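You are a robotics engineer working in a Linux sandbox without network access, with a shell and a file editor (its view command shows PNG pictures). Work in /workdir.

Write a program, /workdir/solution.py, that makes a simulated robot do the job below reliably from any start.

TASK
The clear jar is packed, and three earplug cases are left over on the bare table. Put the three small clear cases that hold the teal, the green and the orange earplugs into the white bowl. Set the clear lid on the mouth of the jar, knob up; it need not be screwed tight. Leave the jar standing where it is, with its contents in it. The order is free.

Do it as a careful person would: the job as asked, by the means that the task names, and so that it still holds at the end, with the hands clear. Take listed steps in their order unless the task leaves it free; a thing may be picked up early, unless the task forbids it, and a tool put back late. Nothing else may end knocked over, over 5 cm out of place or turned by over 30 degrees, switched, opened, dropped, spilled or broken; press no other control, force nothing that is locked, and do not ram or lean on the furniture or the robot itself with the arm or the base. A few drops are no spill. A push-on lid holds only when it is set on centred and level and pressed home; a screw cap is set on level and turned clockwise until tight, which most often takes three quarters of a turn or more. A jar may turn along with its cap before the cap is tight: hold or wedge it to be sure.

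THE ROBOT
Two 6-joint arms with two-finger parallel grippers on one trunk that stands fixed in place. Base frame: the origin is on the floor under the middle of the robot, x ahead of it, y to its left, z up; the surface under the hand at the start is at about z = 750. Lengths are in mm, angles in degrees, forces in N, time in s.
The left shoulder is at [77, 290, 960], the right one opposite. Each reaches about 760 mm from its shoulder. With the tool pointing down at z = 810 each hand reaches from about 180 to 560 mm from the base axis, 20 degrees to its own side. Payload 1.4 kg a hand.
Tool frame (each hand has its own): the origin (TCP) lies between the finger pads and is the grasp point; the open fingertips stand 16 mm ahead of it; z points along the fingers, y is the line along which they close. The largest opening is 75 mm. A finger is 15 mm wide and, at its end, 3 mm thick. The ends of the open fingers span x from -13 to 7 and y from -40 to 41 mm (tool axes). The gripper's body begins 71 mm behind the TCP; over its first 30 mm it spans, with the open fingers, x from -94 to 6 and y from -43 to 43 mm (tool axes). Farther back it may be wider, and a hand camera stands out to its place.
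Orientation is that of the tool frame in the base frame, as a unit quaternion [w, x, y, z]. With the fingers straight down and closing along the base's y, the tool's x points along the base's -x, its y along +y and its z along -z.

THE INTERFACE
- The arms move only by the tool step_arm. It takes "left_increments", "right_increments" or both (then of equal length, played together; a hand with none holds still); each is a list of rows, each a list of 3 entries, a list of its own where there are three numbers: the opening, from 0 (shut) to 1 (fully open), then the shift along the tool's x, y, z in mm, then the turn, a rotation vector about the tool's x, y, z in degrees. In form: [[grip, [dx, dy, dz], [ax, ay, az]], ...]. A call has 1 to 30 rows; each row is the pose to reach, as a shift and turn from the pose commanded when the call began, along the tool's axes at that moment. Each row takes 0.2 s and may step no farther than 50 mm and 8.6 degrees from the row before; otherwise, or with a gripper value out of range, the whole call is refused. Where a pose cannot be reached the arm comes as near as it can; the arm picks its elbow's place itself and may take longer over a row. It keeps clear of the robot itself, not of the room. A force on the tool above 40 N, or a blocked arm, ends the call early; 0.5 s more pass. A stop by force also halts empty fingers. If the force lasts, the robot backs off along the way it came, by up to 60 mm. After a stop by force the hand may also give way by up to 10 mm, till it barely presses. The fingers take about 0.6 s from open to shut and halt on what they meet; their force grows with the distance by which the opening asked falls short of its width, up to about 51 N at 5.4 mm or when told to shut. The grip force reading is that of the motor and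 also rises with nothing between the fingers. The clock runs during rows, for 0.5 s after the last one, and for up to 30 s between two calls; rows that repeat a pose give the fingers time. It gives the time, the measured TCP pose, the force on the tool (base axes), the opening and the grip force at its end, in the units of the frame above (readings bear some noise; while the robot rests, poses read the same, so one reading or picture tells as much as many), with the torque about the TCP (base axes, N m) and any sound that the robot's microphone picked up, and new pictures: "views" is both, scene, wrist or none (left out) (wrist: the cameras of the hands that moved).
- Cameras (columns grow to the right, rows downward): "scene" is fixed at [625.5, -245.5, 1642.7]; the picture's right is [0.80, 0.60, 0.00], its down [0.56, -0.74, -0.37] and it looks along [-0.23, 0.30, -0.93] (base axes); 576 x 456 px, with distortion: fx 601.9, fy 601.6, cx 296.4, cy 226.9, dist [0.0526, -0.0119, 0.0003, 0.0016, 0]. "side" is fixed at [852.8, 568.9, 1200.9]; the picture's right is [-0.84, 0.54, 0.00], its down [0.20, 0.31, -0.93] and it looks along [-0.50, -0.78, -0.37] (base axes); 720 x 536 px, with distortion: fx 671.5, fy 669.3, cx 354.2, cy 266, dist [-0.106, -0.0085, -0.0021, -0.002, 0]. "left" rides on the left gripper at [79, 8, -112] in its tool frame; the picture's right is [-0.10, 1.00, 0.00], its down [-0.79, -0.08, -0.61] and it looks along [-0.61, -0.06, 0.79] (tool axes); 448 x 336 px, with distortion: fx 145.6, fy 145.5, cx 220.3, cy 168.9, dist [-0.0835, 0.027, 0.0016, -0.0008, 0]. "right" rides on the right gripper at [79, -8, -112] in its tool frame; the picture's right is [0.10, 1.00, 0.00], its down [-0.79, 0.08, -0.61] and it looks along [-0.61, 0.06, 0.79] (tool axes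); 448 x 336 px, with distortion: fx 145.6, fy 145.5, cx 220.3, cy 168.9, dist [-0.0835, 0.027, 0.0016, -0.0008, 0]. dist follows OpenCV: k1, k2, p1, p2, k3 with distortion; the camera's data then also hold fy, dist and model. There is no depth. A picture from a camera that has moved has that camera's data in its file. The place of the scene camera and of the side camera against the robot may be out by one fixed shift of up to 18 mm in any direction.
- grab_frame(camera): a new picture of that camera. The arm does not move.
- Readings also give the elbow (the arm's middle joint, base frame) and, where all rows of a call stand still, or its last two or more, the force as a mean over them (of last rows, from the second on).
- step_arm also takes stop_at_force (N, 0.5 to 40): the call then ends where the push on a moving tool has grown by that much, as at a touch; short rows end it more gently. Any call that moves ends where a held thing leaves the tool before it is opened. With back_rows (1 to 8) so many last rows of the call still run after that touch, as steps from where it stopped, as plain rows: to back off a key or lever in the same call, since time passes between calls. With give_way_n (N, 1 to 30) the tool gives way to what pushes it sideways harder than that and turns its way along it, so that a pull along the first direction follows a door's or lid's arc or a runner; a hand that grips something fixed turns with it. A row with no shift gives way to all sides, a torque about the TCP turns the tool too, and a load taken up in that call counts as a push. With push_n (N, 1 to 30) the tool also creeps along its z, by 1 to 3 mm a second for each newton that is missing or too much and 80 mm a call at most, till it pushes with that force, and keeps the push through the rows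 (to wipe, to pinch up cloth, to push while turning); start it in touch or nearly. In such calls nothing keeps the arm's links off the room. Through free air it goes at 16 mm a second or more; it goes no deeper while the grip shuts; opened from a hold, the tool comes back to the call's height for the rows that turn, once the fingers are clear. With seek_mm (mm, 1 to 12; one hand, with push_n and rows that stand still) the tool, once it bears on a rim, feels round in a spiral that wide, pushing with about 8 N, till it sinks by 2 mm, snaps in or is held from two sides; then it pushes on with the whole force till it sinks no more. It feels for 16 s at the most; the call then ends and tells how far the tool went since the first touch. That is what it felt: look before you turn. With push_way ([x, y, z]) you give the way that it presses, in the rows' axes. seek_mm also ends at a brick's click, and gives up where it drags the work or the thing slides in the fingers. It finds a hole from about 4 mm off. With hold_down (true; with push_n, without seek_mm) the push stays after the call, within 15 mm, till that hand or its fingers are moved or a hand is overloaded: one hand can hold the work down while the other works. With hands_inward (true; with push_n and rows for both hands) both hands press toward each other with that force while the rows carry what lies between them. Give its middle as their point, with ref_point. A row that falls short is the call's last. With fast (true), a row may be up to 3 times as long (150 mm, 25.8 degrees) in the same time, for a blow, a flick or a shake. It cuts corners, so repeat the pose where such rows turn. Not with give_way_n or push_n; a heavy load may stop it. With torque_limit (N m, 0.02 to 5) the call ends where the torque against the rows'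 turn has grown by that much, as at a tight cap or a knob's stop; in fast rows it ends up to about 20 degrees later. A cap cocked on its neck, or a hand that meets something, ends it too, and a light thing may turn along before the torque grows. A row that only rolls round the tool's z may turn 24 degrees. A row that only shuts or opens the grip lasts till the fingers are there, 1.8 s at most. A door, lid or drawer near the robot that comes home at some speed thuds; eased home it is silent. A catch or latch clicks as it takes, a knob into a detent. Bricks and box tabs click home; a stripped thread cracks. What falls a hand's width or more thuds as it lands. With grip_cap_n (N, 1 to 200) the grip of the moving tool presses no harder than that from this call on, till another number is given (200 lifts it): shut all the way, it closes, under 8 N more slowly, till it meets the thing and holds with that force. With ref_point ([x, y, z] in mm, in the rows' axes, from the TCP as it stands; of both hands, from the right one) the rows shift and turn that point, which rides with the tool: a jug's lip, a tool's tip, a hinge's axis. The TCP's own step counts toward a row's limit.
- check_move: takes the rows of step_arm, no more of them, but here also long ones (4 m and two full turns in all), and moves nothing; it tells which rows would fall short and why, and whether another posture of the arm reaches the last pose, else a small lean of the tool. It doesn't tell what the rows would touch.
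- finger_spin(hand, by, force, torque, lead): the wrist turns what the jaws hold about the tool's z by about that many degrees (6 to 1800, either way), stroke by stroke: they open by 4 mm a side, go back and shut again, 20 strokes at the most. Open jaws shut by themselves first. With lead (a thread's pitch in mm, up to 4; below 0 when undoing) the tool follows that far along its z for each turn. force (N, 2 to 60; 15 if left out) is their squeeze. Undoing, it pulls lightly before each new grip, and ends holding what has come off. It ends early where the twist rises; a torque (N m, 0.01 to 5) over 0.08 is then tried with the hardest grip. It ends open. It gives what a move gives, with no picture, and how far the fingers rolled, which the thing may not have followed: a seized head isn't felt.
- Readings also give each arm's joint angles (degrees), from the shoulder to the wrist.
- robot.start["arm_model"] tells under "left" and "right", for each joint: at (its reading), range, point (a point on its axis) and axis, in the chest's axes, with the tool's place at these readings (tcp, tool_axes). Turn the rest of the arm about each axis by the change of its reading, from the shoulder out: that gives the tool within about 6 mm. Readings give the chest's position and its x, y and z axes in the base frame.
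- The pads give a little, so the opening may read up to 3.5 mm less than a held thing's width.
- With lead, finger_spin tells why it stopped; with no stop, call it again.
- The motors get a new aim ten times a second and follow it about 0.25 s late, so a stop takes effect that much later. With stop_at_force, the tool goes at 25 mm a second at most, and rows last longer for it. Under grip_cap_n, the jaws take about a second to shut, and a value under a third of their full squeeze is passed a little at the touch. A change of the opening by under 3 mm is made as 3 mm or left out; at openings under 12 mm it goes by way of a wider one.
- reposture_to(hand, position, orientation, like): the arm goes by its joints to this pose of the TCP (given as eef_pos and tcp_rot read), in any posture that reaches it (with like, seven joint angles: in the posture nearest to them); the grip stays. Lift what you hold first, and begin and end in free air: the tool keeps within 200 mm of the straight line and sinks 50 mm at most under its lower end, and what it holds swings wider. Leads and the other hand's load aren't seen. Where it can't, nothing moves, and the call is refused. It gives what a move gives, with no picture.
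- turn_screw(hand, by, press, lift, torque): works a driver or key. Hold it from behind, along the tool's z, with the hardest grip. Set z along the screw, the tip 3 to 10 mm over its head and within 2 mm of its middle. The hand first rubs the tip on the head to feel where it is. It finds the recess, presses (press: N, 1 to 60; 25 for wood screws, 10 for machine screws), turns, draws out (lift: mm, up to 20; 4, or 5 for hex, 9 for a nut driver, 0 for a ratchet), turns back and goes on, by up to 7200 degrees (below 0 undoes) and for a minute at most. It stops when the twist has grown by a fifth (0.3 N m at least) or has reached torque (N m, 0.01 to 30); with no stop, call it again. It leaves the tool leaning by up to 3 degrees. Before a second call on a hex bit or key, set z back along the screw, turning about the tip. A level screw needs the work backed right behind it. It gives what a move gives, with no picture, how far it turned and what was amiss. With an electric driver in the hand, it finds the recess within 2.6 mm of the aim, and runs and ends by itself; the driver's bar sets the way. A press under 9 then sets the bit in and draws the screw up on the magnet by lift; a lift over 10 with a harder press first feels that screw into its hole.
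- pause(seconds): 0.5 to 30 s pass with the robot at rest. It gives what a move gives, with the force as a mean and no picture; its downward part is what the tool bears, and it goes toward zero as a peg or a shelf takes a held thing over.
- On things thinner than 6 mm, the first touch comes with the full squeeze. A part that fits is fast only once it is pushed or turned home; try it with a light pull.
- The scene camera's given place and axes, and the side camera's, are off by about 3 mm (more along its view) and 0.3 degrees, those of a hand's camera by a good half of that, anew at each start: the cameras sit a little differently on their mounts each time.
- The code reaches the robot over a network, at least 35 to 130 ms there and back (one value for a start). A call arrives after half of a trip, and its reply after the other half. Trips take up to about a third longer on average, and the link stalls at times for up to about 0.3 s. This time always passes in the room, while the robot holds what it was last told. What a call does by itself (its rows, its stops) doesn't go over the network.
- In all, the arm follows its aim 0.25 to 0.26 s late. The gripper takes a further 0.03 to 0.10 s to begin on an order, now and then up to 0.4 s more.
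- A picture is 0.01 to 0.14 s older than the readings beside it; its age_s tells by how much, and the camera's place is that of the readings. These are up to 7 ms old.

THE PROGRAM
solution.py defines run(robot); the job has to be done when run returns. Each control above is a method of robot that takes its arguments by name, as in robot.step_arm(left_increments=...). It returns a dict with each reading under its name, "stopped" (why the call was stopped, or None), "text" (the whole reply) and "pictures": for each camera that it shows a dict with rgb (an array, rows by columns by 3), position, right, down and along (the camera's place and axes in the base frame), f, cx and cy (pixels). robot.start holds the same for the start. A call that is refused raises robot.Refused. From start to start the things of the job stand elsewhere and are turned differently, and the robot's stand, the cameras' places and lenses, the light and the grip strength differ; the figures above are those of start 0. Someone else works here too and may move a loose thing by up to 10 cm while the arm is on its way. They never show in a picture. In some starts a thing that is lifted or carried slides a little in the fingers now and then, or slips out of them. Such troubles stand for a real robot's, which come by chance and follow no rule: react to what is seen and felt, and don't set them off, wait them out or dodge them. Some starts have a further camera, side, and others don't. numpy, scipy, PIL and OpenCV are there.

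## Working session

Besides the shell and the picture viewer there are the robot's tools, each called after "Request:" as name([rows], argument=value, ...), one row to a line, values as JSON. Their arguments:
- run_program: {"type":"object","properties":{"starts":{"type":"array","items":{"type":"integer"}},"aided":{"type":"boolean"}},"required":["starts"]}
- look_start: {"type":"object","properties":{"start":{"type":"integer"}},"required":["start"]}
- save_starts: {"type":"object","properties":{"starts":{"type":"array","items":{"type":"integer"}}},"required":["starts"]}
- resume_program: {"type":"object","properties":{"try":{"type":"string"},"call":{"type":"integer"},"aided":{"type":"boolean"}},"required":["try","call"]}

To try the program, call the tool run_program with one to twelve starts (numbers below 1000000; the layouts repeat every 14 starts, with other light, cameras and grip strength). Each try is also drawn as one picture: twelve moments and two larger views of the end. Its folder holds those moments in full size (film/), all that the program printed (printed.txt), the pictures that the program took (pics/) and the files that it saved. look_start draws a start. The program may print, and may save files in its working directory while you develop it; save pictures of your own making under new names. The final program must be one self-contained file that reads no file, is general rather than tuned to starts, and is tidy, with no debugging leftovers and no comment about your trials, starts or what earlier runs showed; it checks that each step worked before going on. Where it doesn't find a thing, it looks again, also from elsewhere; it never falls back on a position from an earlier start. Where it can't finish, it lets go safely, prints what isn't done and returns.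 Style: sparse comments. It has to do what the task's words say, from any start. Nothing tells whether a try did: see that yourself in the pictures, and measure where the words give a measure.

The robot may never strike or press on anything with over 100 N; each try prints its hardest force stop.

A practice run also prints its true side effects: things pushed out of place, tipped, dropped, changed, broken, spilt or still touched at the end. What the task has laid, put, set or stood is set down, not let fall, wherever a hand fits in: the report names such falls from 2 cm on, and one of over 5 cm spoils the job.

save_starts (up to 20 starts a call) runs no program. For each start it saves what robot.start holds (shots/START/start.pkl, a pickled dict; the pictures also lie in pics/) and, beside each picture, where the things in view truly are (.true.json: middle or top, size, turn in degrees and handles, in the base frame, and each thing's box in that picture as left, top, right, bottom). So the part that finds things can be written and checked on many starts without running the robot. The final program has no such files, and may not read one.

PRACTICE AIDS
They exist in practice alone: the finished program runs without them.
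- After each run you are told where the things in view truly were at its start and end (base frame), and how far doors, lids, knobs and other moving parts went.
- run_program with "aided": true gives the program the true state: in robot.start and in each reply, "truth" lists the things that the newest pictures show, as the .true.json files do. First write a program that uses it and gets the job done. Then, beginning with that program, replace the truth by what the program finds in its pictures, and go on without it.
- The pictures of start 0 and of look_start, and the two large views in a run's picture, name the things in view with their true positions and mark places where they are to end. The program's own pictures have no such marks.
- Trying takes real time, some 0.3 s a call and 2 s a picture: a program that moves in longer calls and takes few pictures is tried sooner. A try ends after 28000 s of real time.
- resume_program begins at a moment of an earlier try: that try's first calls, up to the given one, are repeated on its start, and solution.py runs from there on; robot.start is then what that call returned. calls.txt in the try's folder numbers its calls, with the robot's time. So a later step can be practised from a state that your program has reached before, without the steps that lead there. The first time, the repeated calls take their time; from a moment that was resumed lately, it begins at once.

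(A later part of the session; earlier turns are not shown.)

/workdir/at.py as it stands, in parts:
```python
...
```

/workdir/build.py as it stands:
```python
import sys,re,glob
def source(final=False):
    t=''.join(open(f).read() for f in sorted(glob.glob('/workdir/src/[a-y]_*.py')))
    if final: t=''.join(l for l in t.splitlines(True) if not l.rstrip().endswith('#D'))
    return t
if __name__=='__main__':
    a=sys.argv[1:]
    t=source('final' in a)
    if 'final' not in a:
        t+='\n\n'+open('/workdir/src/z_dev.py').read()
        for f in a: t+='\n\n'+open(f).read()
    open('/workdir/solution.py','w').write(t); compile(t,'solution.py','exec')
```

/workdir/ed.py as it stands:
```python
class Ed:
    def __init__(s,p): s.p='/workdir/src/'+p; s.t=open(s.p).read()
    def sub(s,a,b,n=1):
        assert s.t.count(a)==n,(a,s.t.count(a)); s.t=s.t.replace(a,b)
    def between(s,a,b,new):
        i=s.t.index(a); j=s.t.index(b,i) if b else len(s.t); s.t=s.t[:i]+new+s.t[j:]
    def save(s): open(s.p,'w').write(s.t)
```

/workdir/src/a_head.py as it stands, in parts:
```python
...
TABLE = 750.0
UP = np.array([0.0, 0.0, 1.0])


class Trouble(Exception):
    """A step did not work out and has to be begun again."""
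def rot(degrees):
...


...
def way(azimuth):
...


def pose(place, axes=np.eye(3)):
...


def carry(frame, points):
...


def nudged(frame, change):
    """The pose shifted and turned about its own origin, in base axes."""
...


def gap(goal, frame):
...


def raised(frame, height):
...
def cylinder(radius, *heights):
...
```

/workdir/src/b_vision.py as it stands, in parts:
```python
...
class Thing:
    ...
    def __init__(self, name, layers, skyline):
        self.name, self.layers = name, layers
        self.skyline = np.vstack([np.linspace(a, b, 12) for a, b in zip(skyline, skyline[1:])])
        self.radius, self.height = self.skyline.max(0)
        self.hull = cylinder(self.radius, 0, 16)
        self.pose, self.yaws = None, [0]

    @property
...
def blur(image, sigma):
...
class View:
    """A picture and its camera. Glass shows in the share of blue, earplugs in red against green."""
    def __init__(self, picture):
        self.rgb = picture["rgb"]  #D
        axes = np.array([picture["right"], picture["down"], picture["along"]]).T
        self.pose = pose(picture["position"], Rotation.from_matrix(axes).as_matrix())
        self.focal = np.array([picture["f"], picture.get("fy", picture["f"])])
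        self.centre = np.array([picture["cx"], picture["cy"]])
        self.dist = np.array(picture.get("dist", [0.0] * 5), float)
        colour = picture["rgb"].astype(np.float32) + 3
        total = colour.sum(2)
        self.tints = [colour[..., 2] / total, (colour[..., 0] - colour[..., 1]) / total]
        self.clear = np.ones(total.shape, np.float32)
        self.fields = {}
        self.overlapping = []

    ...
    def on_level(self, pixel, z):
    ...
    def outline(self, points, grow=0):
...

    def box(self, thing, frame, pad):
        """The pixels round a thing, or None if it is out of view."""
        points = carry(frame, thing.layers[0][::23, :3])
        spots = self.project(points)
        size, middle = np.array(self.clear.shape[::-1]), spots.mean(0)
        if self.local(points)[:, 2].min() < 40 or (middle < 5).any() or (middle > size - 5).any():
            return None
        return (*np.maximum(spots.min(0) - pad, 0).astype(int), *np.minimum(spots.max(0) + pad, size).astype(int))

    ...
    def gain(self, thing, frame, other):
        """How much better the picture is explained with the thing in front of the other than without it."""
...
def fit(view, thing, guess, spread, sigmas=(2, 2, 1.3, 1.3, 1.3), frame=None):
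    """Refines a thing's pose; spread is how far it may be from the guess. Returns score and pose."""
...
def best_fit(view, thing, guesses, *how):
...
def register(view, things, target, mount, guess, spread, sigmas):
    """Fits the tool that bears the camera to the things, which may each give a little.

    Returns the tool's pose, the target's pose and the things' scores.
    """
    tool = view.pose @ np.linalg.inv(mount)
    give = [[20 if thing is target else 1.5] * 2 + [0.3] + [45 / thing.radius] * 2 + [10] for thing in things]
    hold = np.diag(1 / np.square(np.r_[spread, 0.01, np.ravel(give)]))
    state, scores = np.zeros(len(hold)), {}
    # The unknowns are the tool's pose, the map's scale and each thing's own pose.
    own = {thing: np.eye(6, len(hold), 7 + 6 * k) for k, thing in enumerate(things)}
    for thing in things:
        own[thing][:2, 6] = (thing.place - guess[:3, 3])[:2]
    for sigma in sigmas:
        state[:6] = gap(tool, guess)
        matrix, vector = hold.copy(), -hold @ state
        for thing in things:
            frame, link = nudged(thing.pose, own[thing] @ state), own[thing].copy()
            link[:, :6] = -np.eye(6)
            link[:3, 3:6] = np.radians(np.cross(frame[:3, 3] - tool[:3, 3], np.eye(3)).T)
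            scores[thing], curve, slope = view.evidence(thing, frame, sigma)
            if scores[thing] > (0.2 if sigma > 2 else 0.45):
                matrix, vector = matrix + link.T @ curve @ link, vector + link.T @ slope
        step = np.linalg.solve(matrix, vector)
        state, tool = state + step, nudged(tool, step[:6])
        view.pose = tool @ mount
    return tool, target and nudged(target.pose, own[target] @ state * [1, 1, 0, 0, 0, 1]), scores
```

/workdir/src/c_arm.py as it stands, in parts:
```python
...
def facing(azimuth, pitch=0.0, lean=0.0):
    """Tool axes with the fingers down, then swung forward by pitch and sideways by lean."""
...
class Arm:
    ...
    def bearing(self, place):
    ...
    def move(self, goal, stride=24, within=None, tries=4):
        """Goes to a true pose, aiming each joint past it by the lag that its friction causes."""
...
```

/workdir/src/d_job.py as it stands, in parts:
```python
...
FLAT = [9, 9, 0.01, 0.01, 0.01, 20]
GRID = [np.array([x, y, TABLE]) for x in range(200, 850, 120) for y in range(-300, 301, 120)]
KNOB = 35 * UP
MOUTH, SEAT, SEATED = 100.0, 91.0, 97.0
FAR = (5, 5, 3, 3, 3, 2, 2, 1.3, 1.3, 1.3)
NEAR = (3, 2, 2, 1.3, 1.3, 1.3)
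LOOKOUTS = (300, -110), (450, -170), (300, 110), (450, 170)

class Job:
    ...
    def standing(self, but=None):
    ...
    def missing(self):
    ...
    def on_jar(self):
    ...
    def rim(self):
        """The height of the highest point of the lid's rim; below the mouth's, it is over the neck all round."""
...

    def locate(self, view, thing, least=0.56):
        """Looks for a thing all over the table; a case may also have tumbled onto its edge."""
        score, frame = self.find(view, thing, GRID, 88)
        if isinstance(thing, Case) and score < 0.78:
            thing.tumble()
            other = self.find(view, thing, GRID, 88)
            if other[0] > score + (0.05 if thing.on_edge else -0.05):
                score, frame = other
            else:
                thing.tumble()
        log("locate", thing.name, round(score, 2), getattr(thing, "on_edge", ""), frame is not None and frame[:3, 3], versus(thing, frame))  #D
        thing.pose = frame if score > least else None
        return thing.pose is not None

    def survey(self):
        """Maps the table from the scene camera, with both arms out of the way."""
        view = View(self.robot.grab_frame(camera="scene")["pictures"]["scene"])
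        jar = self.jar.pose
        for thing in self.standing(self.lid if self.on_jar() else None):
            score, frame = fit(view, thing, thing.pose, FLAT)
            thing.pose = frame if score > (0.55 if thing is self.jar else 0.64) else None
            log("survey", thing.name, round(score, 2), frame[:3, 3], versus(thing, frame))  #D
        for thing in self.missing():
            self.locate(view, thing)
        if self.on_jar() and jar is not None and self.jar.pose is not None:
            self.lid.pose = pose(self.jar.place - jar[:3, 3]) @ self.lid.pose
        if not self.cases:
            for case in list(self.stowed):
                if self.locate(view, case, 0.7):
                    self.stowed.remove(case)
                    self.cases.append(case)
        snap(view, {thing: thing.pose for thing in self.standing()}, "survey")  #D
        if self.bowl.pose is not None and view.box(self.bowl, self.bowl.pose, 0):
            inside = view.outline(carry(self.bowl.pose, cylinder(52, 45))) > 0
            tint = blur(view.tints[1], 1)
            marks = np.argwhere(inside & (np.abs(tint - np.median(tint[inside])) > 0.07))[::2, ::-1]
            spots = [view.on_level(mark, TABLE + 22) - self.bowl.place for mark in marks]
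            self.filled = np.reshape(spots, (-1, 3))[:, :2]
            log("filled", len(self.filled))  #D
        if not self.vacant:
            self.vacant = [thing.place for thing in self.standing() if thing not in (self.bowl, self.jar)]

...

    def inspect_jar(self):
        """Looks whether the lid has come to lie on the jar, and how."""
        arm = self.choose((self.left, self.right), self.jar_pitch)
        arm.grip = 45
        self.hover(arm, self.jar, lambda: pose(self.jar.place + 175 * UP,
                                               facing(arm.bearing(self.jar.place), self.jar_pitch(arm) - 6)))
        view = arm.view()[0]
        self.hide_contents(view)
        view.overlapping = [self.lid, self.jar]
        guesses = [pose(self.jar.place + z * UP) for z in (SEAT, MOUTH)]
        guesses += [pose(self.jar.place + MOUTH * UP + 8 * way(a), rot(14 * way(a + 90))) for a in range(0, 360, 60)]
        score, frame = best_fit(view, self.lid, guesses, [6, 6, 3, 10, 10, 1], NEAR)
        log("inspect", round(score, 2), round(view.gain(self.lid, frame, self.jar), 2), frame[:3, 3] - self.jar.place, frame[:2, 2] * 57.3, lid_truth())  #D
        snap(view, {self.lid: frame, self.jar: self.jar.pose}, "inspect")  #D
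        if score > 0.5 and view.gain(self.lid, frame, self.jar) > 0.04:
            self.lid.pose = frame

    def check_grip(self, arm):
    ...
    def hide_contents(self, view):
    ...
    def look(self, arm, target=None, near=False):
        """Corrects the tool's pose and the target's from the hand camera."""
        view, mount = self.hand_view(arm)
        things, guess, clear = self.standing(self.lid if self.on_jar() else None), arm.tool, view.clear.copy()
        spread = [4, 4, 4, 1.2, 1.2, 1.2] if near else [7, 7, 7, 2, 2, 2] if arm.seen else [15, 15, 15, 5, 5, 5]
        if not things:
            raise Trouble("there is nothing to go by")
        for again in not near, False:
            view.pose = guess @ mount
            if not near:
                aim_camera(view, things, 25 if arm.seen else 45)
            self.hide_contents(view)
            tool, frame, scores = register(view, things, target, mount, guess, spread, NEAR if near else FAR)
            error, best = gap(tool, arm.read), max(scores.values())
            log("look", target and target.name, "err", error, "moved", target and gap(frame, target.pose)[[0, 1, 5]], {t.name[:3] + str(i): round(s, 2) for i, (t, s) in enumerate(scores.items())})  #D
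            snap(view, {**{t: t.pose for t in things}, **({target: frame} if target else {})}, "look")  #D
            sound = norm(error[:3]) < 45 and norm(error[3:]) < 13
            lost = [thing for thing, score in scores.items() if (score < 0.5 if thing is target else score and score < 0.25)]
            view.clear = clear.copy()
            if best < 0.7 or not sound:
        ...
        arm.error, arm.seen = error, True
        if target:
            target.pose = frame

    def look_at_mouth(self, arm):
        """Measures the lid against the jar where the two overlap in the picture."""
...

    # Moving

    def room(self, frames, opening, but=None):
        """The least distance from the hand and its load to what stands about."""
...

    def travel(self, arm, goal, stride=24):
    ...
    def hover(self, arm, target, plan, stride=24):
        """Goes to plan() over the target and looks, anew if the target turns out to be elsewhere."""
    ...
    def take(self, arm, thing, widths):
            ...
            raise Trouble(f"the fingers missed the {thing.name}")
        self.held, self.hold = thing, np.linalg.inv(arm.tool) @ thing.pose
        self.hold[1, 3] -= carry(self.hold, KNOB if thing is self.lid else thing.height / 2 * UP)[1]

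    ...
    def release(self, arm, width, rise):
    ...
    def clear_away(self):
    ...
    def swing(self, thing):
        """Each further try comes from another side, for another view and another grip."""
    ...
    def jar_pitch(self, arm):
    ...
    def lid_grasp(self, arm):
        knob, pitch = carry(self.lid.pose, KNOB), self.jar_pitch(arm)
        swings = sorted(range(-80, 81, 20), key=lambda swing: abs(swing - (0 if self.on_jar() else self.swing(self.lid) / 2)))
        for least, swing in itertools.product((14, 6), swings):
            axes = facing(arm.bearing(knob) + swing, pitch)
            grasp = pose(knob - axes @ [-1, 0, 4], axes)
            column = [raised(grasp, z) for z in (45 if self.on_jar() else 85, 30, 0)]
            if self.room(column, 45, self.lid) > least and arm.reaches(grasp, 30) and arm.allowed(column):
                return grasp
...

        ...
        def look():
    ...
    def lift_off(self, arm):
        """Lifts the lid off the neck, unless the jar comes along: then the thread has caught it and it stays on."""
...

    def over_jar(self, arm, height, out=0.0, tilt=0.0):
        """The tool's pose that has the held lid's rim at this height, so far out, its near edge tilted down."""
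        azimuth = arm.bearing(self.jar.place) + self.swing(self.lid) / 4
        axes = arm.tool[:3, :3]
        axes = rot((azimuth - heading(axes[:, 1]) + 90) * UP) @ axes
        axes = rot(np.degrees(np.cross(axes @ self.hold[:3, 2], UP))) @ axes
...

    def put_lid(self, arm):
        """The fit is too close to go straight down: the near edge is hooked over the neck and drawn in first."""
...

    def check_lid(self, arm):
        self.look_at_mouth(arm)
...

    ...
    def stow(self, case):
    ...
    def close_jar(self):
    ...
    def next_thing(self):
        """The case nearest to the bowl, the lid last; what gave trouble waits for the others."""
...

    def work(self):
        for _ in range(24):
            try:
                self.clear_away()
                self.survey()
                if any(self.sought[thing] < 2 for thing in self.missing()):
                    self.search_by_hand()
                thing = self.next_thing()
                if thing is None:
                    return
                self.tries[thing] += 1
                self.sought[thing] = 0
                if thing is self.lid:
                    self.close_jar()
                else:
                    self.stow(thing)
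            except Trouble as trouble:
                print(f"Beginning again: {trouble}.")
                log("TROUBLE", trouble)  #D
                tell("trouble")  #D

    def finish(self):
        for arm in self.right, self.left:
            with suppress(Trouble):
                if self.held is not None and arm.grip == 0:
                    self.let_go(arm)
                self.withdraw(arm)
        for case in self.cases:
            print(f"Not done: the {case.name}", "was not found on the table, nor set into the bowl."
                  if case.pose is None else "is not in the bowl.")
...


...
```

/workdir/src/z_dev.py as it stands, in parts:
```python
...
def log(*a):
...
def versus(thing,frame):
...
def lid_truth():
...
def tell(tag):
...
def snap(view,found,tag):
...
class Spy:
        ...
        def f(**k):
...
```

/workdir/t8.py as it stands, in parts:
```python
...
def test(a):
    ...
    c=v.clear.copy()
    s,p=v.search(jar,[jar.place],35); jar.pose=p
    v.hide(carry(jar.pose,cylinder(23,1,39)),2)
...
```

```bash
cd /workdir; sed -i 's/    s,p=v.search(jar,\[jar.place\],35); jar.pose=p/    s,p=v.search(jar,[jar.place],45)\n    if p is None: return run+" no jar"\n    jar.pose=p/; s/Pool(8)/Pool(2)/' t8.py; time python t8.py runs/009* runs/011_start20[3-9] runs/010* 2>&1 | tail -60 | sed 's/_start/:/'
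```

```text
runs/011:203 no jar
011:204 150 lid [ 0  0 91] t0 jar 0.64 | seat 0.71 0.18 | top 0.56 0.07 | cock 0.65 0.13 | free 0.72 0.19 [-0.2  0.2 88. ] [-3.4  1.7]
011:205 148 lid [ 0  0 91] t0 jar 0.66 | seat 0.73 0.16 | top 0.61 0.08 | cock 0.65 0.11 | free 0.74 0.17 [-1.   0.1 88.3] [-1.   0.4]
011:205 159 lid [ 0  0 91] t0 jar 0.77 | seat 0.78 0.09 | top 0.70 0.04 | cock 0.73 0.07 | free 0.79 0.09 [-2.1  0.4 89.6] [ 2.3 -1.9]
011:205 162 lid [ 0  0 91] t0 jar 0.70 | seat 0.75 0.16 | top 0.57 0.04 | cock 0.69 0.12 | free 0.76 0.17 [-0.3  0.1 87.7] [-3.9  1.8]
011:207 152 lid [ 0  0 91] t0 jar 0.09 | seat 0.29 0.16 | top 0.30 0.14 | cock 0.40 0.29 | free 0.48 0.30 [-8.9  3.  93.5] [-13.    5.7]
011:208 142 held [  1   1 101] t0 jar -0.11 | seat 0.09 0.19 | top 0.31 0.37 | cock 0.29 0.36 | free 0.42 0.51 [  2.4  -5.3 100.7] [ 9.4 -5.4]
runs/011:208 no jar
runs/011:208 no jar
011:209 149 lid [ 0  0 91] t0 jar 0.72 | seat 0.75 0.19 | top 0.43 -0.06 | cock 0.66 0.12 | free 0.75 0.20 [-2.3  1.4 89.4] [ 0.5 -0.6]
010:106 197 inspect [ 1 -6 94] t14 jar 0.72 | seat 0.78 0.16 | top 0.74 0.14 | cock 0.78 0.16 | free 0.79 0.17 [-1.5  0.9 92.7] [-3.1 -4.5]
010:12 203 held [  4  -2 101] t0 jar 0.68 | seat 0.39 -0.11 | top 0.76 0.30 | cock 0.74 0.28 | free 0.76 0.30 [  3.3  -1.2 100.4] [-0.5  1.5]
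010:15 192 inspect [-122   16   -3] t141 jar 0.85 | seat 0.60 -0.16 | top 0.56 -0.17 | cock 0.63 -0.12 | free 0.69 -0.08 [-1.3  3.  92. ] [ -5.2 -15.9]
010:19 10 inspect [-169   40    0] t0 jar 0.92 | seat 0.77 -0.09 | top 0.61 -0.19 | cock 0.70 -0.11 | free 0.87 -0.02 [-0.9 -0.5 84.2] [10.4 -0.5]
real	0m34.126s
user	1m0.124s
sys	0m1.548s
```

```bash
cd /workdir; cp -r src old/src_011; cat > e4.py <<'E'
from ed import Ed
e=Ed('b_vision.py')
e.sub("""        self.pose, self.yaws = None, [0]
""","""        self.pose, self.slack, self.yaws = None, SURE, [0]
""")
e.sub("""        self.clear = np.ones(total.shape, np.float32)
""","""        self.clipped = picture["rgb"].max(2) > 250
        self.clear = np.ones(total.shape, np.float32)
""")
e.sub("""    def box(self, thing, frame, pad):
""","""    def dazzled(self, place):
        patch = self.clipped[self.outline(place + cylinder(70, 0)) > 0]
        return patch.sum() > 0.2 * patch.size

    def box(self, thing, frame, pad):
""")
e.sub("""    Returns the tool's pose, the target's pose and the things' scores.
""","""    Returns the tool's pose and the things' poses and scores.
""")
e.sub("[[20 if thing is target else 1.5] * 2","[[20 if thing is target else thing.slack] * 2")
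e.sub("""    return tool, target and nudged(target.pose, own[target] @ state * [1, 1, 0, 0, 0, 1]), scores
""","""    return tool, {thing: nudged(thing.pose, own[thing] @ state * [1, 1, 0, 0, 0, 1]) for thing in things}, scores
""")
e.save()
e=Ed('a_head.py')
e.sub("""UP = np.array([0.0, 0.0, 1.0])
""","""UP = np.array([0.0, 0.0, 1.0])
SURE, ROUGH = 1.5, 16.0
""")
e.save()
e=Ed('d_job.py')
e.sub("100.0, 91.0, 97.0","100.0, 91.0, 96.5")
e.sub("LOOKOUTS = (300, -110), (450, -170), (300, 110), (450, 170)","LOOKOUTS = (300, -110, 8), (470, -170, 34), (300, 110, 8), (470, 170, 34)")
e.between("    def survey(self):","    def inspect_jar(self):",'''    def survey(self, troubled):
        """Maps the table from the scene camera. Where that is dazzled, the map stands until there is trouble."""
        view = View(self.robot.grab_frame(camera="scene")["pictures"]["scene"])
        jar = self.jar.pose
        for thing in self.standing(self.lid if self.on_jar() else None):
            if troubled or not view.dazzled(thing.place):
                score, frame = fit(view, thing, thing.pose, FLAT)
                thing.pose, thing.slack = frame if score > (0.55 if thing is self.jar else 0.64) else None, SURE
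                log("survey", thing.name, round(score, 2), frame[:3, 3], versus(thing, frame))  #D
        for thing in self.missing():
            self.locate(view, thing, 0.56)
        if self.on_jar() and jar is not None and self.jar.pose is not None:
            self.lid.pose = pose(self.jar.place - jar[:3, 3]) @ self.lid.pose
        if not self.cases:
            for case in list(self.stowed):
                if self.locate(view, case, 0.7):
                    self.stowed.remove(case)
                    self.cases.append(case)
        snap(view, {thing: thing.pose for thing in self.standing()}, "survey")  #D
        if self.bowl.pose is not None and view.box(self.bowl, self.bowl.pose, 0) and not view.dazzled(self.bowl.place):
            inside = view.outline(carry(self.bowl.pose, cylinder(52, 45))) > 0
            tint = blur(view.tints[1], 1)
            marks = np.argwhere(inside & (np.abs(tint - np.median(tint[inside])) > 0.07))[::2, ::-1]
            spots = [view.on_level(mark, TABLE + 22) - self.bowl.place for mark in marks]
            self.filled = np.reshape(spots, (-1, 3))[:, :2]
            log("filled", len(self.filled))  #D

    def look_out(self, x, y, pitch):
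        arm, place = self.left if y > 0 else self.right, np.array([x, y, TABLE + 200])
        self.travel(arm, pose(place, facing(arm.bearing(place), pitch)))
        with suppress(Trouble):
            self.look(arm)
        view = arm.view()[0]
        found = [thing for thing in self.missing() if self.locate(view, thing, 0.62)]
        snap(view, {thing: thing.pose for thing in self.standing()}, "lookout")  #D
        for thing in found:
            thing.slack = ROUGH
        if found:
            self.look(arm)

    def search_by_hand(self):
        """Looks with the hands' cameras for what the scene camera does not show."""
        for lookout in LOOKOUTS:
            if self.missing():
                with suppress(Trouble):
                    self.look_out(*lookout)
                self.clear_away()
        if self.lid.pose is None and self.jar.pose is not None:
            with suppress(Trouble):
                self.inspect_jar()
            self.clear_away()
        self.sought = Counter({thing: self.sought[thing] + 1 for thing in self.missing()})

''')
e.sub("def locate(self, view, thing, least=0.56):","def locate(self, view, thing, least):")
e.between("        guesses = [pose(self.jar.place + z * UP) for z in (SEAT, MOUTH)]","        score, frame = best_fit(view, self.lid, guesses","""        guesses = [pose(self.jar.place + z * UP) for z in (SEAT, MOUTH)]
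        guesses += [pose(self.jar.place + MOUTH * UP + 8 * way(a), rot(14 * way(a + 90))) for a in range(0, 360, 60)]
""")
e.sub("""            tool, frame, scores = register(view, things, target, mount, guess, spread, NEAR if near else FAR)
""","""            tool, frames, scores = register(view, things, target, mount, guess, spread, NEAR if near else FAR)
            frame = frames.get(target)  #D
""")
e.sub("""snap(view, {**{t: t.pose for t in things}, **({target: frame} if target else {})}, "look")""","""snap(view, frames, "look")""")
e.sub("""        if target:
            target.pose = frame
""","""        for thing in things:
            if thing is target or thing.slack > SURE and scores[thing] > 0.65:
                thing.pose, thing.slack = frames[thing], max(SURE, thing.slack / 1.6)
                if thing.slack > SURE: log("   rough", thing.name, thing.slack, versus(thing, thing.pose))  #D
""")
e.between("    def look_at_mouth(self, arm):","    # Moving",'''    def fit_mouth(self, view, mount, guess, lid, spread):
        """Fits the jar and the lid by turns. Returns their scores and poses, and the tool's pose."""
        view.pose, jar = guess @ mount, self.jar.pose
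        tool, in_hand = guess, np.linalg.inv(guess) @ lid
        now = in_hand
        for sigmas in (4, 3), (2, 2), (1.3, 1.3), (1.3, 1.3):
            self.lid.pose = tool @ now
            tool, frames, scores = register(view, self.standing(self.lid), self.jar, mount, guess, STEADY, sigmas)
            self.jar.pose = frames[self.jar]
            score, lid = fit(view, self.lid, tool @ in_hand, spread, sigmas, tool @ now)
            now = np.linalg.inv(tool) @ lid
        self.jar.pose = jar
        return (scores[self.jar], score), frames[self.jar], lid, tool

    def look_at_mouth(self, arm):
        """Measures the lid against the jar where the two overlap in the picture."""
        self.check_grip(arm)
        view, mount = arm.view()
        self.hide_contents(view)
        view.overlapping = [self.lid, self.jar]
        if self.held is self.lid:
            guesses, spread = [arm.tool @ self.hold], [1.5, 1.5, 1.5, 2, 2, 1]
        else:
            guesses, spread = [self.lid.pose, raised(self.jar.pose, SEAT)], [4, 4, 4, 7, 7, 1]
        fits = [self.fit_mouth(view, mount, arm.tool, guess, spread) for guess in guesses]
        scores, self.jar.pose, self.lid.pose, tool = max(fits, key=lambda found: sum(found[0]))
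        view.pose = tool @ mount
        log("lid", round(scores[1], 2), round(scores[0], 2), "err", gap(tool, arm.read), "knob", carry(np.linalg.inv(tool) @ self.lid.pose, KNOB), "rim", round(self.rim(), 1), "rel", self.lid.place - self.jar.place, self.lid.pose[:2, 2] * 57.3, "true", lid_truth())  #D
        snap(view, {self.lid: self.lid.pose, self.jar: self.jar.pose}, "lid")  #D
        if self.held is None: log("gain", view.gain(self.lid, self.lid.pose, self.jar), [(np.round(f[0], 2).tolist(), f[2][:3, 3] - f[1][:3, 3]) for f in fits])  #D
        if min(scores) < 0.45 or self.held is None and view.gain(self.lid, self.lid.pose, self.jar) < 0.03:
            self.lid.pose = None
            raise Trouble("the lid and the jar do not look as expected")
        arm.error = gap(tool, arm.read)
        if self.held is self.lid:
            self.hold = np.linalg.inv(tool) @ self.lid.pose

''')
e.sub("""        spread = [4, 4, 4, 1.2, 1.2, 1.2] if near else""","""        spread = STEADY if near else""")
e.sub("""GRID = [""","""STEADY = [4, 4, 4, 1.2, 1.2, 1.2]
GRID = [""")
e.sub("""        self.held, self.hold = thing, np.linalg.inv(arm.tool) @ thing.pose
""","""        if thing.place[2] < TABLE + 50:
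            self.vacant.append(thing.place)
        self.held, self.hold = thing, np.linalg.inv(arm.tool) @ thing.pose
""")
e.sub("""        knob, pitch = carry(self.lid.pose, KNOB), self.jar_pitch(arm)
""","""        knob, pitch = carry(self.lid.pose, KNOB), self.jar_pitch(arm)
        if self.on_jar():
            knob[2] += max(0, TABLE + SEAT - self.lid.place[2])
""")
e.sub("""            if self.room(column, 45, self.lid) > least and""","""            if self.room(column, 45, self.lid) > least and""")
e.between("    def put_lid(self, arm):","    def check_lid(self, arm):",'''    def steer_lid(self, arm, aim, *how):
        """Moves the lid over the mouth and looks. Returns how far out from the jar's axis it is, and how high."""
        arm.move(self.over_jar(arm, *aim), *how)
        self.look_at_mouth(arm)
        return (self.lid.place - self.jar.place) @ way(self.outwards(arm)), self.lid.place[2] - TABLE

    def hook_lid(self, arm, back):
        """The fit is too close to go straight down: the near edge is hooked over the neck and drawn in first."""
        self.steer_lid(arm, (MOUTH + 22, back, TILT), 5)
        self.steer_lid(arm, (MOUTH + 12, back, TILT), 3, (1.5, 1.5, 4), 3)
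        for depth in 1, 4, 7:
            out, landed = self.steer_lid(arm, (MOUTH - depth, back, TILT), 2)
            if landed < MOUTH + 1:
                break
            if out > -3:
                return False
        for _ in range(2):
            out, height = self.steer_lid(arm, (MOUTH - 4, max(1.5, out + 4), TILT), 1.5)
            if height < landed - 2:
                break
        for height in SEAT + 1, SEAT - 3:
            out = self.steer_lid(arm, (height, np.clip(out + 1, 1, 5), 1), 1.5)[0]
            if self.rim() < SEATED:
                return True
        return False

    def put_lid(self, arm):
        self.hover(arm, self.jar, lambda: self.over_jar(arm, MOUTH + 32), 18)
        for back in -6.5, -7.5, -5, -9:
            log("attempt", (-6.5, -7.5, -5, -9).index(back))  #D
            if self.hook_lid(arm, back):
                self.release(arm, 42, 8)
                return self.check_lid(arm)
            if not self.lift_off(arm):
                return
        raise Trouble("the lid does not go over the neck")

''')
e.sub("""    def over_jar(self, arm, height""","""    def outwards(self, arm):
        return arm.bearing(self.jar.place) + self.swing(self.lid) / 4

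    def over_jar(self, arm, height""")
e.sub("""        azimuth = arm.bearing(self.jar.place) + self.swing(self.lid) / 4
        axes = arm.tool[:3, :3]
""","""        azimuth, axes = self.outwards(arm), arm.tool[:3, :3]
""")
e.sub("KNOB = 35 * UP\n","KNOB, TILT = 35 * UP, 9\n")
e.between("    def work(self):","    def finish(self):",'''    def work(self):
        troubled = False
        for _ in range(24):
            try:
                self.clear_away()
                self.survey(troubled)
                troubled = False
                if self.lid_done and not self.cases:
                    return
                if any(self.sought[thing] < 2 for thing in self.missing()):
                    self.search_by_hand()
                thing = self.next_thing()
                if thing is None:
                    if any(self.sought[thing] < 2 for thing in self.missing()):
                        continue
                    return
                self.tries[thing] += 1
                self.sought[thing] = 0
                if thing is self.lid:
                    self.close_jar()
                else:
                    self.stow(thing)
            except Trouble as trouble:
                troubled = True
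                print(f"Beginning again: {trouble}.")
                log("TROUBLE", trouble)  #D
                tell("trouble")  #D

''')
e.save()
E
python e4.py && python build.py && grep -n "rim()" src/d_job.py | cut -c1-120
```

```text
235:        log("lid", round(scores[1], 2), round(scores[0], 2), "err", gap(tool, arm.read), "knob", carry(np.linalg.inv
532:            if self.rim() < SEATED:
549:        self.lid_done = self.rim() < SEATED and apart(self.lid.place, self.jar.place) < 8
```

Request:
run_program(starts=[206,202,208,205], aided=true)

```text
start 206: the program ran to its end; ended at 352 s after 160 calls; force stops 0; side effects: none; picture: runs/016_start206/film.png
truly, at the start (base frame, mm): earplug case middle [382.0, 102.0, 755.0], turned 88.0 degrees; bowl middle [603.0, -133.0, 773.0], turned 93.0 degrees; earplug case middle [409.0, -27.0, 755.0], turned 141.0 degrees; earplug case middle [333.0, 45.0, 755.0], turned -153.0 degrees; jar lid middle [460.0, 170.0, 772.0], turned 180.0 degrees; knobbed jar middle [612.0, 197.0, 800.0], turned -121.0 degrees; case lid middle [409.0, -27.0, 765.0], turned to -0.0 degrees (shut 0.0, open 170.0); case lid middle [382.0, 102.0, 765.0], turned to -0.0 degrees (shut 0.0, open 170.0); earplug middle [403.0, -24.0, 757.0], turned -126.0 degrees; earplug middle [382.0, 108.0, 757.0], turned -179.0 degrees; earplug middle [415.0, -31.0, 757.0], turned 55.0 degrees; earplug middle [383.0, 95.0, 757.0], turned 1.0 degrees; case lid middle [333.0, 45.0, 765.0], turned to -0.0 degrees (shut 0.0, open 170.0); earplug middle [327.0, 41.0, 757.0], turned -60.0 degrees; earplug middle [339.0, 49.0, 757.0], turned 120.0 degrees; case lid middle [612.0, 197.0, 785.0], turned to -0.0 degrees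 (shut 0.0, open 170.0)
truly, at the end (base frame, mm): earplug case middle [592.0, -137.0, 765.0], turned 107.0 degrees; bowl middle [603.0, -133.0, 773.0], turned 93.0 degrees; earplug case middle [627.0, -126.0, 768.0], turned 107.0 degrees; earplug case middle [582.0, -142.0, 781.0], turned 106.0 degrees; jar lid middle [460.0, 170.0, 772.0], turned 180.0 degrees; knobbed jar middle [612.0, 197.0, 800.0], turned -121.0 degrees; case lid middle [581.0, -143.0, 791.0], turned to -0.0 degrees (shut 0.0, open 170.0); earplug middle [584.0, -148.0, 783.0], turned 19.0 degrees; earplug middle [579.0, -135.0, 783.0], turned -161.0 degrees; case lid middle [590.0, -137.0, 775.0], turned to -0.0 degrees (shut 0.0, open 170.0); earplug middle [592.0, -141.0, 768.0], turned 19.0 degrees; earplug middle [588.0, -131.0, 767.0], turned -161.0 degrees
truly, parts that move: case lid turns from 0 (shut) to 170 (open) degrees: -0 at the start, -0 to -0 on the way, -0 at the end; case lid turns from 0 (shut) to 170 (open) degrees: -0 at the start, -0 to -0 on the way, -0 at the end; case lid turns from 0 (shut) to 170 (open) degrees: -0 at the start, -0 to -0 on the way, -0 at the end; case lid turns from 0 (shut) to 170 (open) degrees: -0 at the start, -0 to -0 on the way, -0 at the end; case lid turns from 0 (shut) to 170 (open) degrees: -0 at the start, -0 to -0 on the way, -0 at the end; case lid turns from 0 (shut) to 170 (open) degrees: -0 at the start, -0 to -0 on the way, -0 at the end; case lid turns from 0 (shut) to 170 (open) degrees: -0 at the start, -0 to -0 on the way, -0 at the end; case lid turns from 0 (shut) to 170 (open) degrees: -0 at the start, -0 to -0 on the way, -0 at the end
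Not done: the lid is not seated on the jar.

start 202: the program ran to its end; ended at 360 s after 168 calls; force stops 0; side effects: none; picture: runs/016_start202/film.png
truly, at the start (base frame, mm): earplug case middle [433.0, 13.0, 755.0], turned -150.0 degrees; bowl middle [532.0, -135.0, 773.0], turned 150.0 degrees; earplug case middle [404.0, -58.0, 755.0], turned 108.0 degrees; earplug case middle [303.0, 4.0, 755.0], turned 160.0 degrees; jar lid middle [410.0, 120.0, 772.0], turned 180.0 degrees; knobbed jar middle [566.0, 39.0, 800.0], turned -97.0 degrees; case lid middle [303.0, 4.0, 765.0], turned to -0.0 degrees (shut 0.0, open 170.0); earplug middle [310.0, 2.0, 757.0], turned 73.0 degrees; earplug middle [296.0, 5.0, 757.0], turned -107.0 degrees; case lid middle [404.0, -58.0, 765.0], turned to -0.0 degrees (shut 0.0, open 170.0); earplug middle [407.0, -64.0, 757.0], turned 22.0 degrees; earplug middle [401.0, -52.0, 757.0], turned -159.0 degrees; case lid middle [433.0, 13.0, 765.0], turned to -0.0 degrees (shut 0.0, open 170.0); earplug middle [428.0, 9.0, 757.0], turned -57.0 degrees; earplug middle [439.0, 17.0, 757.0], turned 123.0 degrees; case lid middle [566.0, 39.0, 785.0], turned to -0.0 degrees (shut 0.0, open 170.0)
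truly, at the end (base frame, mm): earplug case middle [512.0, -142.0, 767.0], turned -73.0 degrees; bowl middle [532.0, -135.0, 773.0], turned 150.0 degrees; earplug case middle [549.0, -130.0, 766.0], turned 107.0 degrees; earplug case middle [544.0, -130.0, 783.0], turned 109.0 degrees; jar lid middle [579.0, 27.0, 863.0], turned -174.0 degrees; knobbed jar middle [579.0, 27.0, 800.0], turned -85.0 degrees; case lid middle [515.0, -142.0, 777.0], turned to -0.0 degrees (shut 0.0, open 170.0); earplug middle [515.0, -147.0, 769.0], turned 21.0 degrees; earplug middle [509.0, -135.0, 769.0], turned -160.0 degrees; case lid middle [542.0, -131.0, 793.0], turned to -0.0 degrees (shut 0.0, open 170.0); earplug middle [544.0, -137.0, 784.0], turned 22.0 degrees; earplug middle [540.0, -123.0, 785.0], turned -158.0 degrees; case lid middle [548.0, -131.0, 776.0], turned to -0.0 degrees (shut 0.0, open 170.0); earplug middle [551.0, -137.0, 768.0], turned 21.0 degrees; earplug middle [546.0, -124.0, 768.0], turned -159.0 degrees
truly, parts that move: case lid turns from 0 (shut) to 170 (open) degrees: -0 at the start, -0 to -0 on the way, -0 at the end; case lid turns from 0 (shut) to 170 (open) degrees: -0 at the start, -0 to -0 on the way, -0 at the end; case lid turns from 0 (shut) to 170 (open) degrees: -0 at the start, -0 to -0 on the way, -0 at the end; case lid turns from 0 (shut) to 170 (open) degrees: -0 at the start, -0 to -0 on the way, -0 at the end; case lid turns from 0 (shut) to 170 (open) degrees: -0 at the start, -0 to -0 on the way, -0 at the end; case lid turns from 0 (shut) to 170 (open) degrees: -0 at the start, -0 to -0 on the way, -0 at the end; case lid turns from 0 (shut) to 170 (open) degrees: -0 at the start, -0 to -0 on the way, -0 at the end; case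 lid turns from 0 (shut) to 170 (open) degrees: -0 at the start, -0 to -0 on the way, -0 at the end
Done: the three cases are in the bowl and the lid is on the jar.

start 208: the program ran to its end; ended at 320 s after 154 calls; force stops 0; side effects: none; picture: runs/016_start208/film.png
truly, at the start (base frame, mm): earplug case middle [450.0, 27.0, 755.0], turned 138.0 degrees; bowl middle [570.0, -201.0, 773.0], turned -112.0 degrees; earplug case middle [410.0, -60.0, 755.0], turned -85.0 degrees; earplug case middle [324.0, 5.0, 755.0], turned 90.0 degrees; jar lid middle [410.0, 120.0, 772.0], turned 180.0 degrees; knobbed jar middle [575.0, 81.0, 800.0], turned -102.0 degrees; case lid middle [324.0, 5.0, 765.0], turned to -0.0 degrees (shut 0.0, open 170.0); earplug middle [323.0, 12.0, 757.0], turned -177.0 degrees; earplug middle [325.0, -2.0, 757.0], turned 3.0 degrees; case lid middle [450.0, 27.0, 765.0], turned to -0.0 degrees (shut 0.0, open 170.0); earplug middle [445.0, 31.0, 757.0], turned -129.0 degrees; case lid middle [410.0, -60.0, 765.0], turned to -0.0 degrees (shut 0.0, open 170.0); earplug middle [456.0, 23.0, 757.0], turned 51.0 degrees; earplug middle [411.0, -67.0, 757.0], turned 8.0 degrees; earplug middle [409.0, -53.0, 757.0], turned -172.0 degrees; case lid middle [575.0, 81.0, 785.0], turned to -0.0 degrees (shut 0.0, open 170.0)
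truly, at the end (base frame, mm): earplug case middle [548.0, -205.0, 767.0], turned 99.0 degrees; bowl middle [570.0, -201.0, 773.0], turned -112.0 degrees; earplug case middle [589.0, -198.0, 766.0], turned -81.0 degrees; earplug case middle [584.0, -221.0, 778.0], turned 123.0 degrees; jar lid middle [588.0, 76.0, 863.0], turned -173.0 degrees; knobbed jar middle [588.0, 76.0, 800.0], turned -98.0 degrees; case lid middle [551.0, -204.0, 777.0], turned to -0.0 degrees (shut 0.0, open 170.0); earplug middle [552.0, -214.0, 769.0], turned 7.0 degrees; earplug middle [548.0, -195.0, 769.0], turned -172.0 degrees; case lid middle [584.0, -230.0, 784.0], turned to -0.0 degrees (shut 0.0, open 170.0); earplug middle [581.0, -223.0, 779.0], turned -172.0 degrees; earplug middle [587.0, -228.0, 771.0], turned 10.0 degrees; case lid middle [586.0, -199.0, 776.0], turned to -0.0 degrees (shut 0.0, open 170.0); earplug middle [590.0, -205.0, 768.0], turned 12.0 degrees; earplug middle [587.0, -192.0, 768.0], turned -168.0 degrees; case lid middle [603.0, 492.0, 769.0], turned to -0.0 degrees (shut 0.0, open 170.0)
truly, parts that move: case lid turns from 0 (shut) to 170 (open) degrees: -0 at the start, -0 to -0 on the way, -0 at the end; case lid turns from 0 (shut) to 170 (open) degrees: -0 at the start, -0 to -0 on the way, -0 at the end; case lid turns from 0 (shut) to 170 (open) degrees: -0 at the start, -0 to -0 on the way, -0 at the end; case lid turns from 0 (shut) to 170 (open) degrees: -0 at the start, -0 to -0 on the way, -0 at the end; case lid turns from 0 (shut) to 170 (open) degrees: -0 at the start, -0 to -0 on the way, -0 at the end; case lid turns from 0 (shut) to 170 (open) degrees: -0 at the start, -0 to -0 on the way, -0 at the end; case lid turns from 0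 (shut) to 170 (open) degrees: -0 at the start, -0 to -0 on the way, -0 at the end; case lid turns from 0 (shut) to 170 (open) degrees: -0 at the start, -0 to -0 on the way, -0 at the end
Done: the three cases are in the bowl and the lid is on the jar.

start 205: the program ran to its end; ended at 315 s after 155 calls; force stops 0; side effects: none; picture: runs/016_start205/film.png
truly, at the start (base frame, mm): earplug case middle [349.0, 77.0, 755.0], turned -4.0 degrees; bowl middle [532.0, -106.0, 773.0], turned 118.0 degrees; earplug case middle [323.0, -14.0, 755.0], turned -165.0 degrees; earplug case middle [263.0, 45.0, 755.0], turned 3.0 degrees; jar lid middle [360.0, 170.0, 772.0], turned 180.0 degrees; knobbed jar middle [527.0, 145.0, 800.0], turned -87.0 degrees; case lid middle [349.0, 77.0, 765.0], turned to -0.0 degrees (shut 0.0, open 170.0); earplug middle [342.0, 76.0, 757.0], turned -91.0 degrees; case lid middle [323.0, -14.0, 765.0], turned to -0.0 degrees (shut 0.0, open 170.0); case lid middle [263.0, 45.0, 765.0], turned to -0.0 degrees (shut 0.0, open 170.0); earplug middle [356.0, 77.0, 757.0], turned 90.0 degrees; earplug middle [317.0, -17.0, 757.0], turned -72.0 degrees; earplug middle [329.0, -12.0, 757.0], turned 108.0 degrees; earplug middle [270.0, 46.0, 757.0], turned 96.0 degrees; earplug middle [256.0, 44.0, 757.0], turned -84.0 degrees; case lid middle [527.0, 145.0, 785.0], turned to -0.0 degrees (shut 0.0, open 170.0)
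truly, at the end (base frame, mm): earplug case middle [521.0, -109.0, 772.0], turned -69.0 degrees; bowl middle [532.0, -106.0, 773.0], turned 118.0 degrees; earplug case middle [549.0, -99.0, 766.0], turned 112.0 degrees; earplug case middle [552.0, -99.0, 785.0], turned -69.0 degrees; jar lid middle [535.0, 144.0, 863.0], turned -174.0 degrees; knobbed jar middle [535.0, 144.0, 800.0], turned -85.0 degrees; case lid middle [515.0, -111.0, 779.0], turned to -0.0 degrees (shut 0.0, open 170.0); earplug middle [521.0, -119.0, 771.0], turned 23.0 degrees; earplug middle [516.0, -106.0, 771.0], turned -155.0 degrees; case lid middle [553.0, 542.0, 769.0], turned to -0.0 degrees (shut 0.0, open 170.0); spare case middle [553.0, 542.0, 759.0], turned -96.0 degrees; case lid middle [550.0, -100.0, 795.0], turned to -0.0 degrees (shut 0.0, open 170.0); earplug middle [538.0, 145.0, 777.0]; earplug middle [555.0, -106.0, 787.0], turned 24.0 degrees; case lid middle [541.0, 139.0, 785.0], turned to -0.0 degrees (shut 0.0, open 170.0); earplug middle [548.0, -94.0, 787.0], turned -156.0 degrees
truly, parts that move: case lid turns from 0 (shut) to 170 (open) degrees: -0 at the start, -0 to -0 on the way, -0 at the end; case lid turns from 0 (shut) to 170 (open) degrees: -0 at the start, -0 to -0 on the way, -0 at the end; case lid turns from 0 (shut) to 170 (open) degrees: -0 at the start, -0 to -0 on the way, -0 at the end; case lid turns from 0 (shut) to 170 (open) degrees: -0 at the start, -0 to -0 on the way, -0 at the end; case lid turns from 0 (shut) to 170 (open) degrees: -0 at the start, -0 to -0 on the way, -0 at the end; case lid turns from 0 (shut) to 170 (open) degrees: -0 at the start, -0 to -0 on the way, -0 at the end; case lid turns from 0 (shut) to 170 (open)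 degrees: -0 at the start, -0 to -0 on the way, -0 at the end; case lid turns from 0 (shut) to 170 (open) degrees: -0 at the start, -0 to -0 on the way, -0 at the end
Done: the three cases are in the bowl and the lid is on the jar.
```

```bash
cd /workdir; python at.py runs/016*; grep -E "locate|look |rough|TROUBLE|survey" runs/016_start206/out.txt | cut -c1-170 | sed -E 's/ +/ /g' | head -70
```

```text
016:202 a0 |-8,4,117(-9,5,117) |-7,2,114(-9,3,114) |-9,-0,99(-10,-1,100) |0,0,99(-1,0,100) |-2,0,94(-2,-0,94) |2,0,99(4,-0,100) |3,0,101(4,-0,101)
016:202 a1 |-8,-0,116(-10,-1,116) |-9,-3,111(-11,-3,110) |-6,0,100(-8,0,99) |-3,1,95(-3,-0,95) |-2,-2,91(0,-2,91) |-1,-0,90(0,0,91) True
016:205 a0 |-7,2,113(-9,2,113) |-8,-0,99(-9,0,99) |-3,0,95(-2,0,95) |-3,0,94(1,-1,94) |4,-1,91(5,-0,90) |-3,0,91(0,0,91) True

016:208 a0 |-8,2,110(-9,2,110) |-7,2,102(-9,2,101) |-5,-0,99(-7,0,99) |-3,0,95(-4,1,95) |-1,1,90(2,-0,91) |-5,0,90(0,0,91) True
[5] locate bowl 0.64 [ 598.4 -134.6 750. ] vs true [-4.6 -1.6]
[5] locate jar 0.24 [ 268.9 -345.8 750. ] vs true [-343.1 -542.8]
[5] locate lid 0.28 [ 305.7 -345.4 750. ] vs true [-154.3 -515.4]
[5] locate orange case 0.26 True [333.5 48.1 750. ] vs true [0.5 3.1]
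[5] locate teal or green case 0.0 False False 
[5] locate teal or green case 0.0 False False 
[8] look None err [ 0.6 -0.4 4.8 -2.9 1.3 -0.2] moved None {'bow0': 0.89}
[9] locate jar 0.15 [492.5 34. 750. ] vs true [-119.5 -163. ]
[9] locate lid 0.28 [498.2 41.8 750. ] vs true [ 38.2 -128.2]
[9] locate orange case 0.76 False [332. 49.9 750. ] vs true [-1. 4.9]
[9] locate teal or green case 0.95 False [406.8 -25.1 750. ] vs true [-2.2 1.9]
[9] locate teal or green case 0.0 False False 
[10] look None err [ 0.2 0. 5.1 -3.1 1.3 -0.1] moved None {'bow0': 0.89, 'ora1': 0.77, 'tea2': 0.95}
[10] rough orange case 10.0 vs true [-1.6 4. ]
[10] rough teal or green case 10.0 vs true [-2.6 1.8]
[15] look None err [-7.8 1.3 2.8 -3.1 1.7 -0.1] moved None {'bow0': 0.91, 'ora1': 0.0, 'tea2': 0.93}
[15] rough teal or green case 6.25 vs true [-8. 0.3]
[16] locate jar 0.38 [558.6 288.3 750. ] vs true [-53.4 91.3]
[16] locate lid 0.88 [449. 161.7 750. ] vs true [-11. -8.3]
[16] locate teal or green case 0.0 False False 
[17] look None err [-9.9 -1. 1.5 -2.2 1.3 -0.1] moved None {'bow0': 0.9, 'lid1': 0.92, 'ora2': 0.0, 'tea3': 0.93}
[17] rough lid 10.0 vs true [-10.8 -2.4]
[17] rough teal or green case 3.90625 vs true [-8.6 1.2]
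[22] look None err [-13.9 7.9 -11.9 1.7 -0.8 1.6] moved None {'bow0': 0.93, 'lid1': 0.75, 'ora2': 0.83, 'tea3': 0.99}
[22] rough lid 6.25 vs true [-5.6 -1.8]
[22] rough orange case 6.25 vs true [-7.1 0.9]
[22] rough teal or green case 2.44140625 vs true [-6.3 0.6]
[23] locate jar 0.31 [615.4 195. 750. ] vs true [ 3.4 -2. ]
[23] locate teal or green case 0.98 False [374.7 101.7 750. ] vs true [-7.3 -0.3]
[24] look None err [-14.3 7.6 -13. 1.7 -1.1 1.6] moved None {'bow0': 0.93, 'lid1': 0.74, 'ora2': 0.84, 'tea3': 0.99, 'tea4': 0.98}
[24] rough lid 3.90625 vs true [-5.8 -2. ]
[24] rough orange case 3.90625 vs true [-6.7 1. ]
[24] rough teal or green case 1.52587890625 vs true [-6.1 0.8]
[24] rough teal or green case 10.0 vs true [-7.2 -0.6]
[29] look None err [-12.3 3.4 -6.6 1.1 1.6 1.4] moved None {'bow0': 0.9, 'lid1': 0.88, 'ora2': 0.0, 'tea3': 0.93, 'tea4': 0.0}
[29] rough lid 2.44140625 vs true [-6.4 -1.3]
[30] locate jar 0.43 [540.7 -62.7 750. ] vs true [ -71.3 -259.7]
[37] look teal or green case err [-4.4 -6.6 0.8 -2.4 0.7 0. ] moved [-0.7 -1.5 -1.6] {'bow0': 0.94, 'lid1': 0.0, 'ora2': 0.8, 'tea3': 0.96, 'tea4': 0.95}
[37] rough orange case 2.44140625 vs true [-6.8 1.7]
[37] rough teal or green case 6.25 vs true [-7. 0.5]
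[41] look teal or green case err [-3.6 -8.1 0.9 -2.2 0.7 0.1] moved [ 0.3 -0.2 0.4] {'bow0': 0.89, 'lid1': 0.0, 'ora2': 0.83, 'tea3': 0.94, 'tea4': 0.92}
[41] rough orange case 1.52587890625 vs true [-6.6 1.8]
[41] rough teal or green case 3.90625 vs true [-7.1 1. ]
[43] look teal or green case err [-3.7 -7.7 0.5 -2.4 1.2 0.2] moved [-0.5 -0.3 0. ] {'bow0': 0.0, 'lid1': 0.0, 'ora2': 0.82, 'tea3': 0.92, 'tea4': 0.9}
[43] rough teal or green case 2.44140625 vs true [-7.5 -0.4]
[53] look bowl err [-4. -7. -1.7 -1.4 1.3 0.2] moved [ 2.2 -5.6 0. ] {'bow0': 0.81, 'lid1': 0.0, 'ora2': 0.0, 'tea3': 0.0}
[55] look bowl err [-4. -7. -1.5 -1. 1.2 0.2] moved [ 0.3 -0.2 0. ] {'bow0': 0.82, 'lid1': 0.0, 'ora2': 0.0, 'tea3': 0.0}
[66] locate jar 0.21 [ 263. -338.6 750. ] vs true [-349. -535.6]
[69] look None err [-5.3 -8.5 5.8 -2.4 0.8 0.1] moved None {'bow0': 0.91, 'lid1': 0.0, 'ora2': 0.79, 'tea3': 0.0}
[70] locate jar 0.21 [492.9 30.3 750. ] vs true [-119.1 -166.7]
[75] look None err [-8.4 -6.6 2.5 -2. 1.5 -0.5] moved None {'bow0': 0.9, 'lid1': 0.91, 'ora2': 0.0, 'tea3': 0.9}
[75] rough lid 1.52587890625 vs true [-6.6 -3.4]
[75] rough teal or green case 1.52587890625 vs true [-6.9 -1.4]
[76] locate jar 0.43 [717.7 332.7 750. ] vs true [105.7 135.7]
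[81] look None err [-11. 7.6 -11.4 1.7 0.2 1.2] moved None {'bow0': 0.89, 'lid1': 0.77, 'ora2': 0.82, 'tea3': 0.97}
[82] locate jar 0.32 [611.3 192.2 750. ] vs true [-0.7 -4.8]
[87] look None err [-11. 2.4 -7.1 0.9 1.9 1.4] moved None {'bow0': 0.89, 'lid1': 0.87, 'ora2': 0.0, 'tea3': 0.0}
[88] locate jar 0.41 [541.5 -65. 750. ] vs true [ -70.5 -262. ]
[96] look teal or green case err [-2.1 -6.1 -1.4 -2.2 -0.4 -0.4] moved [ 2.4 3.3 -1.4] {'bow0': 0.93, 'lid1': 0.34, 'ora2': 0.96, 'tea3': 0.93}
[100] look teal or green case err [-1.5 -6.1 -2.4 -2.9 -0.3 -0.5] moved [-1.2 -0.1 -1. ] {'bow0': 0.83, 'lid1': 0.31, 'ora2': 0.94, 'tea3': 0.86}
[102] look teal or green case err [-2.3 -5.9 -2.4 -2.8 -0.8 -0.3] moved [-0. -0.3 0.4] {'bow0': 0.49, 'lid1': 0.23, 'ora2': 0.89, 'tea3': 0.83}
[112] look bowl err [-2.7 -6. -2.1 -1.5 0.9 -0.3] moved [3.3 1.1 0. ] {'bow0': 0.89, 'lid1': 0.0, 'ora2': 0.0}
[114] look bowl err [-2.7 -6.1 -1.1 -1.6 1.3 -0.3] moved [-0.7 2.5 0. ] {'bow0': 0.88, 'lid1': 0.0, 'ora2': 0.0}
[125] locate jar 0.24 [ 253. -323.8 750. ] vs true [-359. -520.8]
[131] look orange case err [-1.9 -9.8 -2.2 -1.4 1. -1.1] moved [-2.1 -0.3 0.3] {'bow0': 0.0, 'lid1': 0.89, 'ora2': 0.83}
[135] look orange case err [-2.6 -9.7 -1.9 -1.9 0.5 -0.9] moved [ 0. -0.4 -0.3] {'bow0': 0.0, 'lid1': 0.83, 'ora2': 0.86}
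[137] look orange case err [-4.1 -8.5 -2.2 -1.9 0.3 -0.4] moved [ 0.6 -0.5 0.7] {'bow0': 0.0, 'lid1': 0.88, 'ora2': 0.85}
[148] look bowl err [-3.9 -7.9 -1.6 -1.3 0.8 -0.4] moved [-1.3 -4.7 0. ] {'bow0': 0.89, 'lid1': 0.0}
[150] look bowl err [-4. -7.9 -1.1 -1.4 1.4 -0.4] moved [1.2 0.2 0. ] {'bow0': 0.88, 'lid1': 0.0}
[160] locate jar 0.21 [ 258.5 -335.9 750. ] vs true [-353.5 -532.9]
```

```bash
cd /workdir; python -c "
import cv2,numpy as np
R=[cv2.imread(f'runs/016_start206/o_{n}_lookout.png') for n in ('016','023','030')]
for r in R: r[:,:448]=np.clip(r[:,:448]*1.6,0,255)
cv2.imwrite('v/a.png',cv2.resize(np.vstack([r[:240] for r in R]),None,fx=1.6,fy=1.6,interpolation=cv2.INTER_CUBIC))
"
```

```text
(no output)
```

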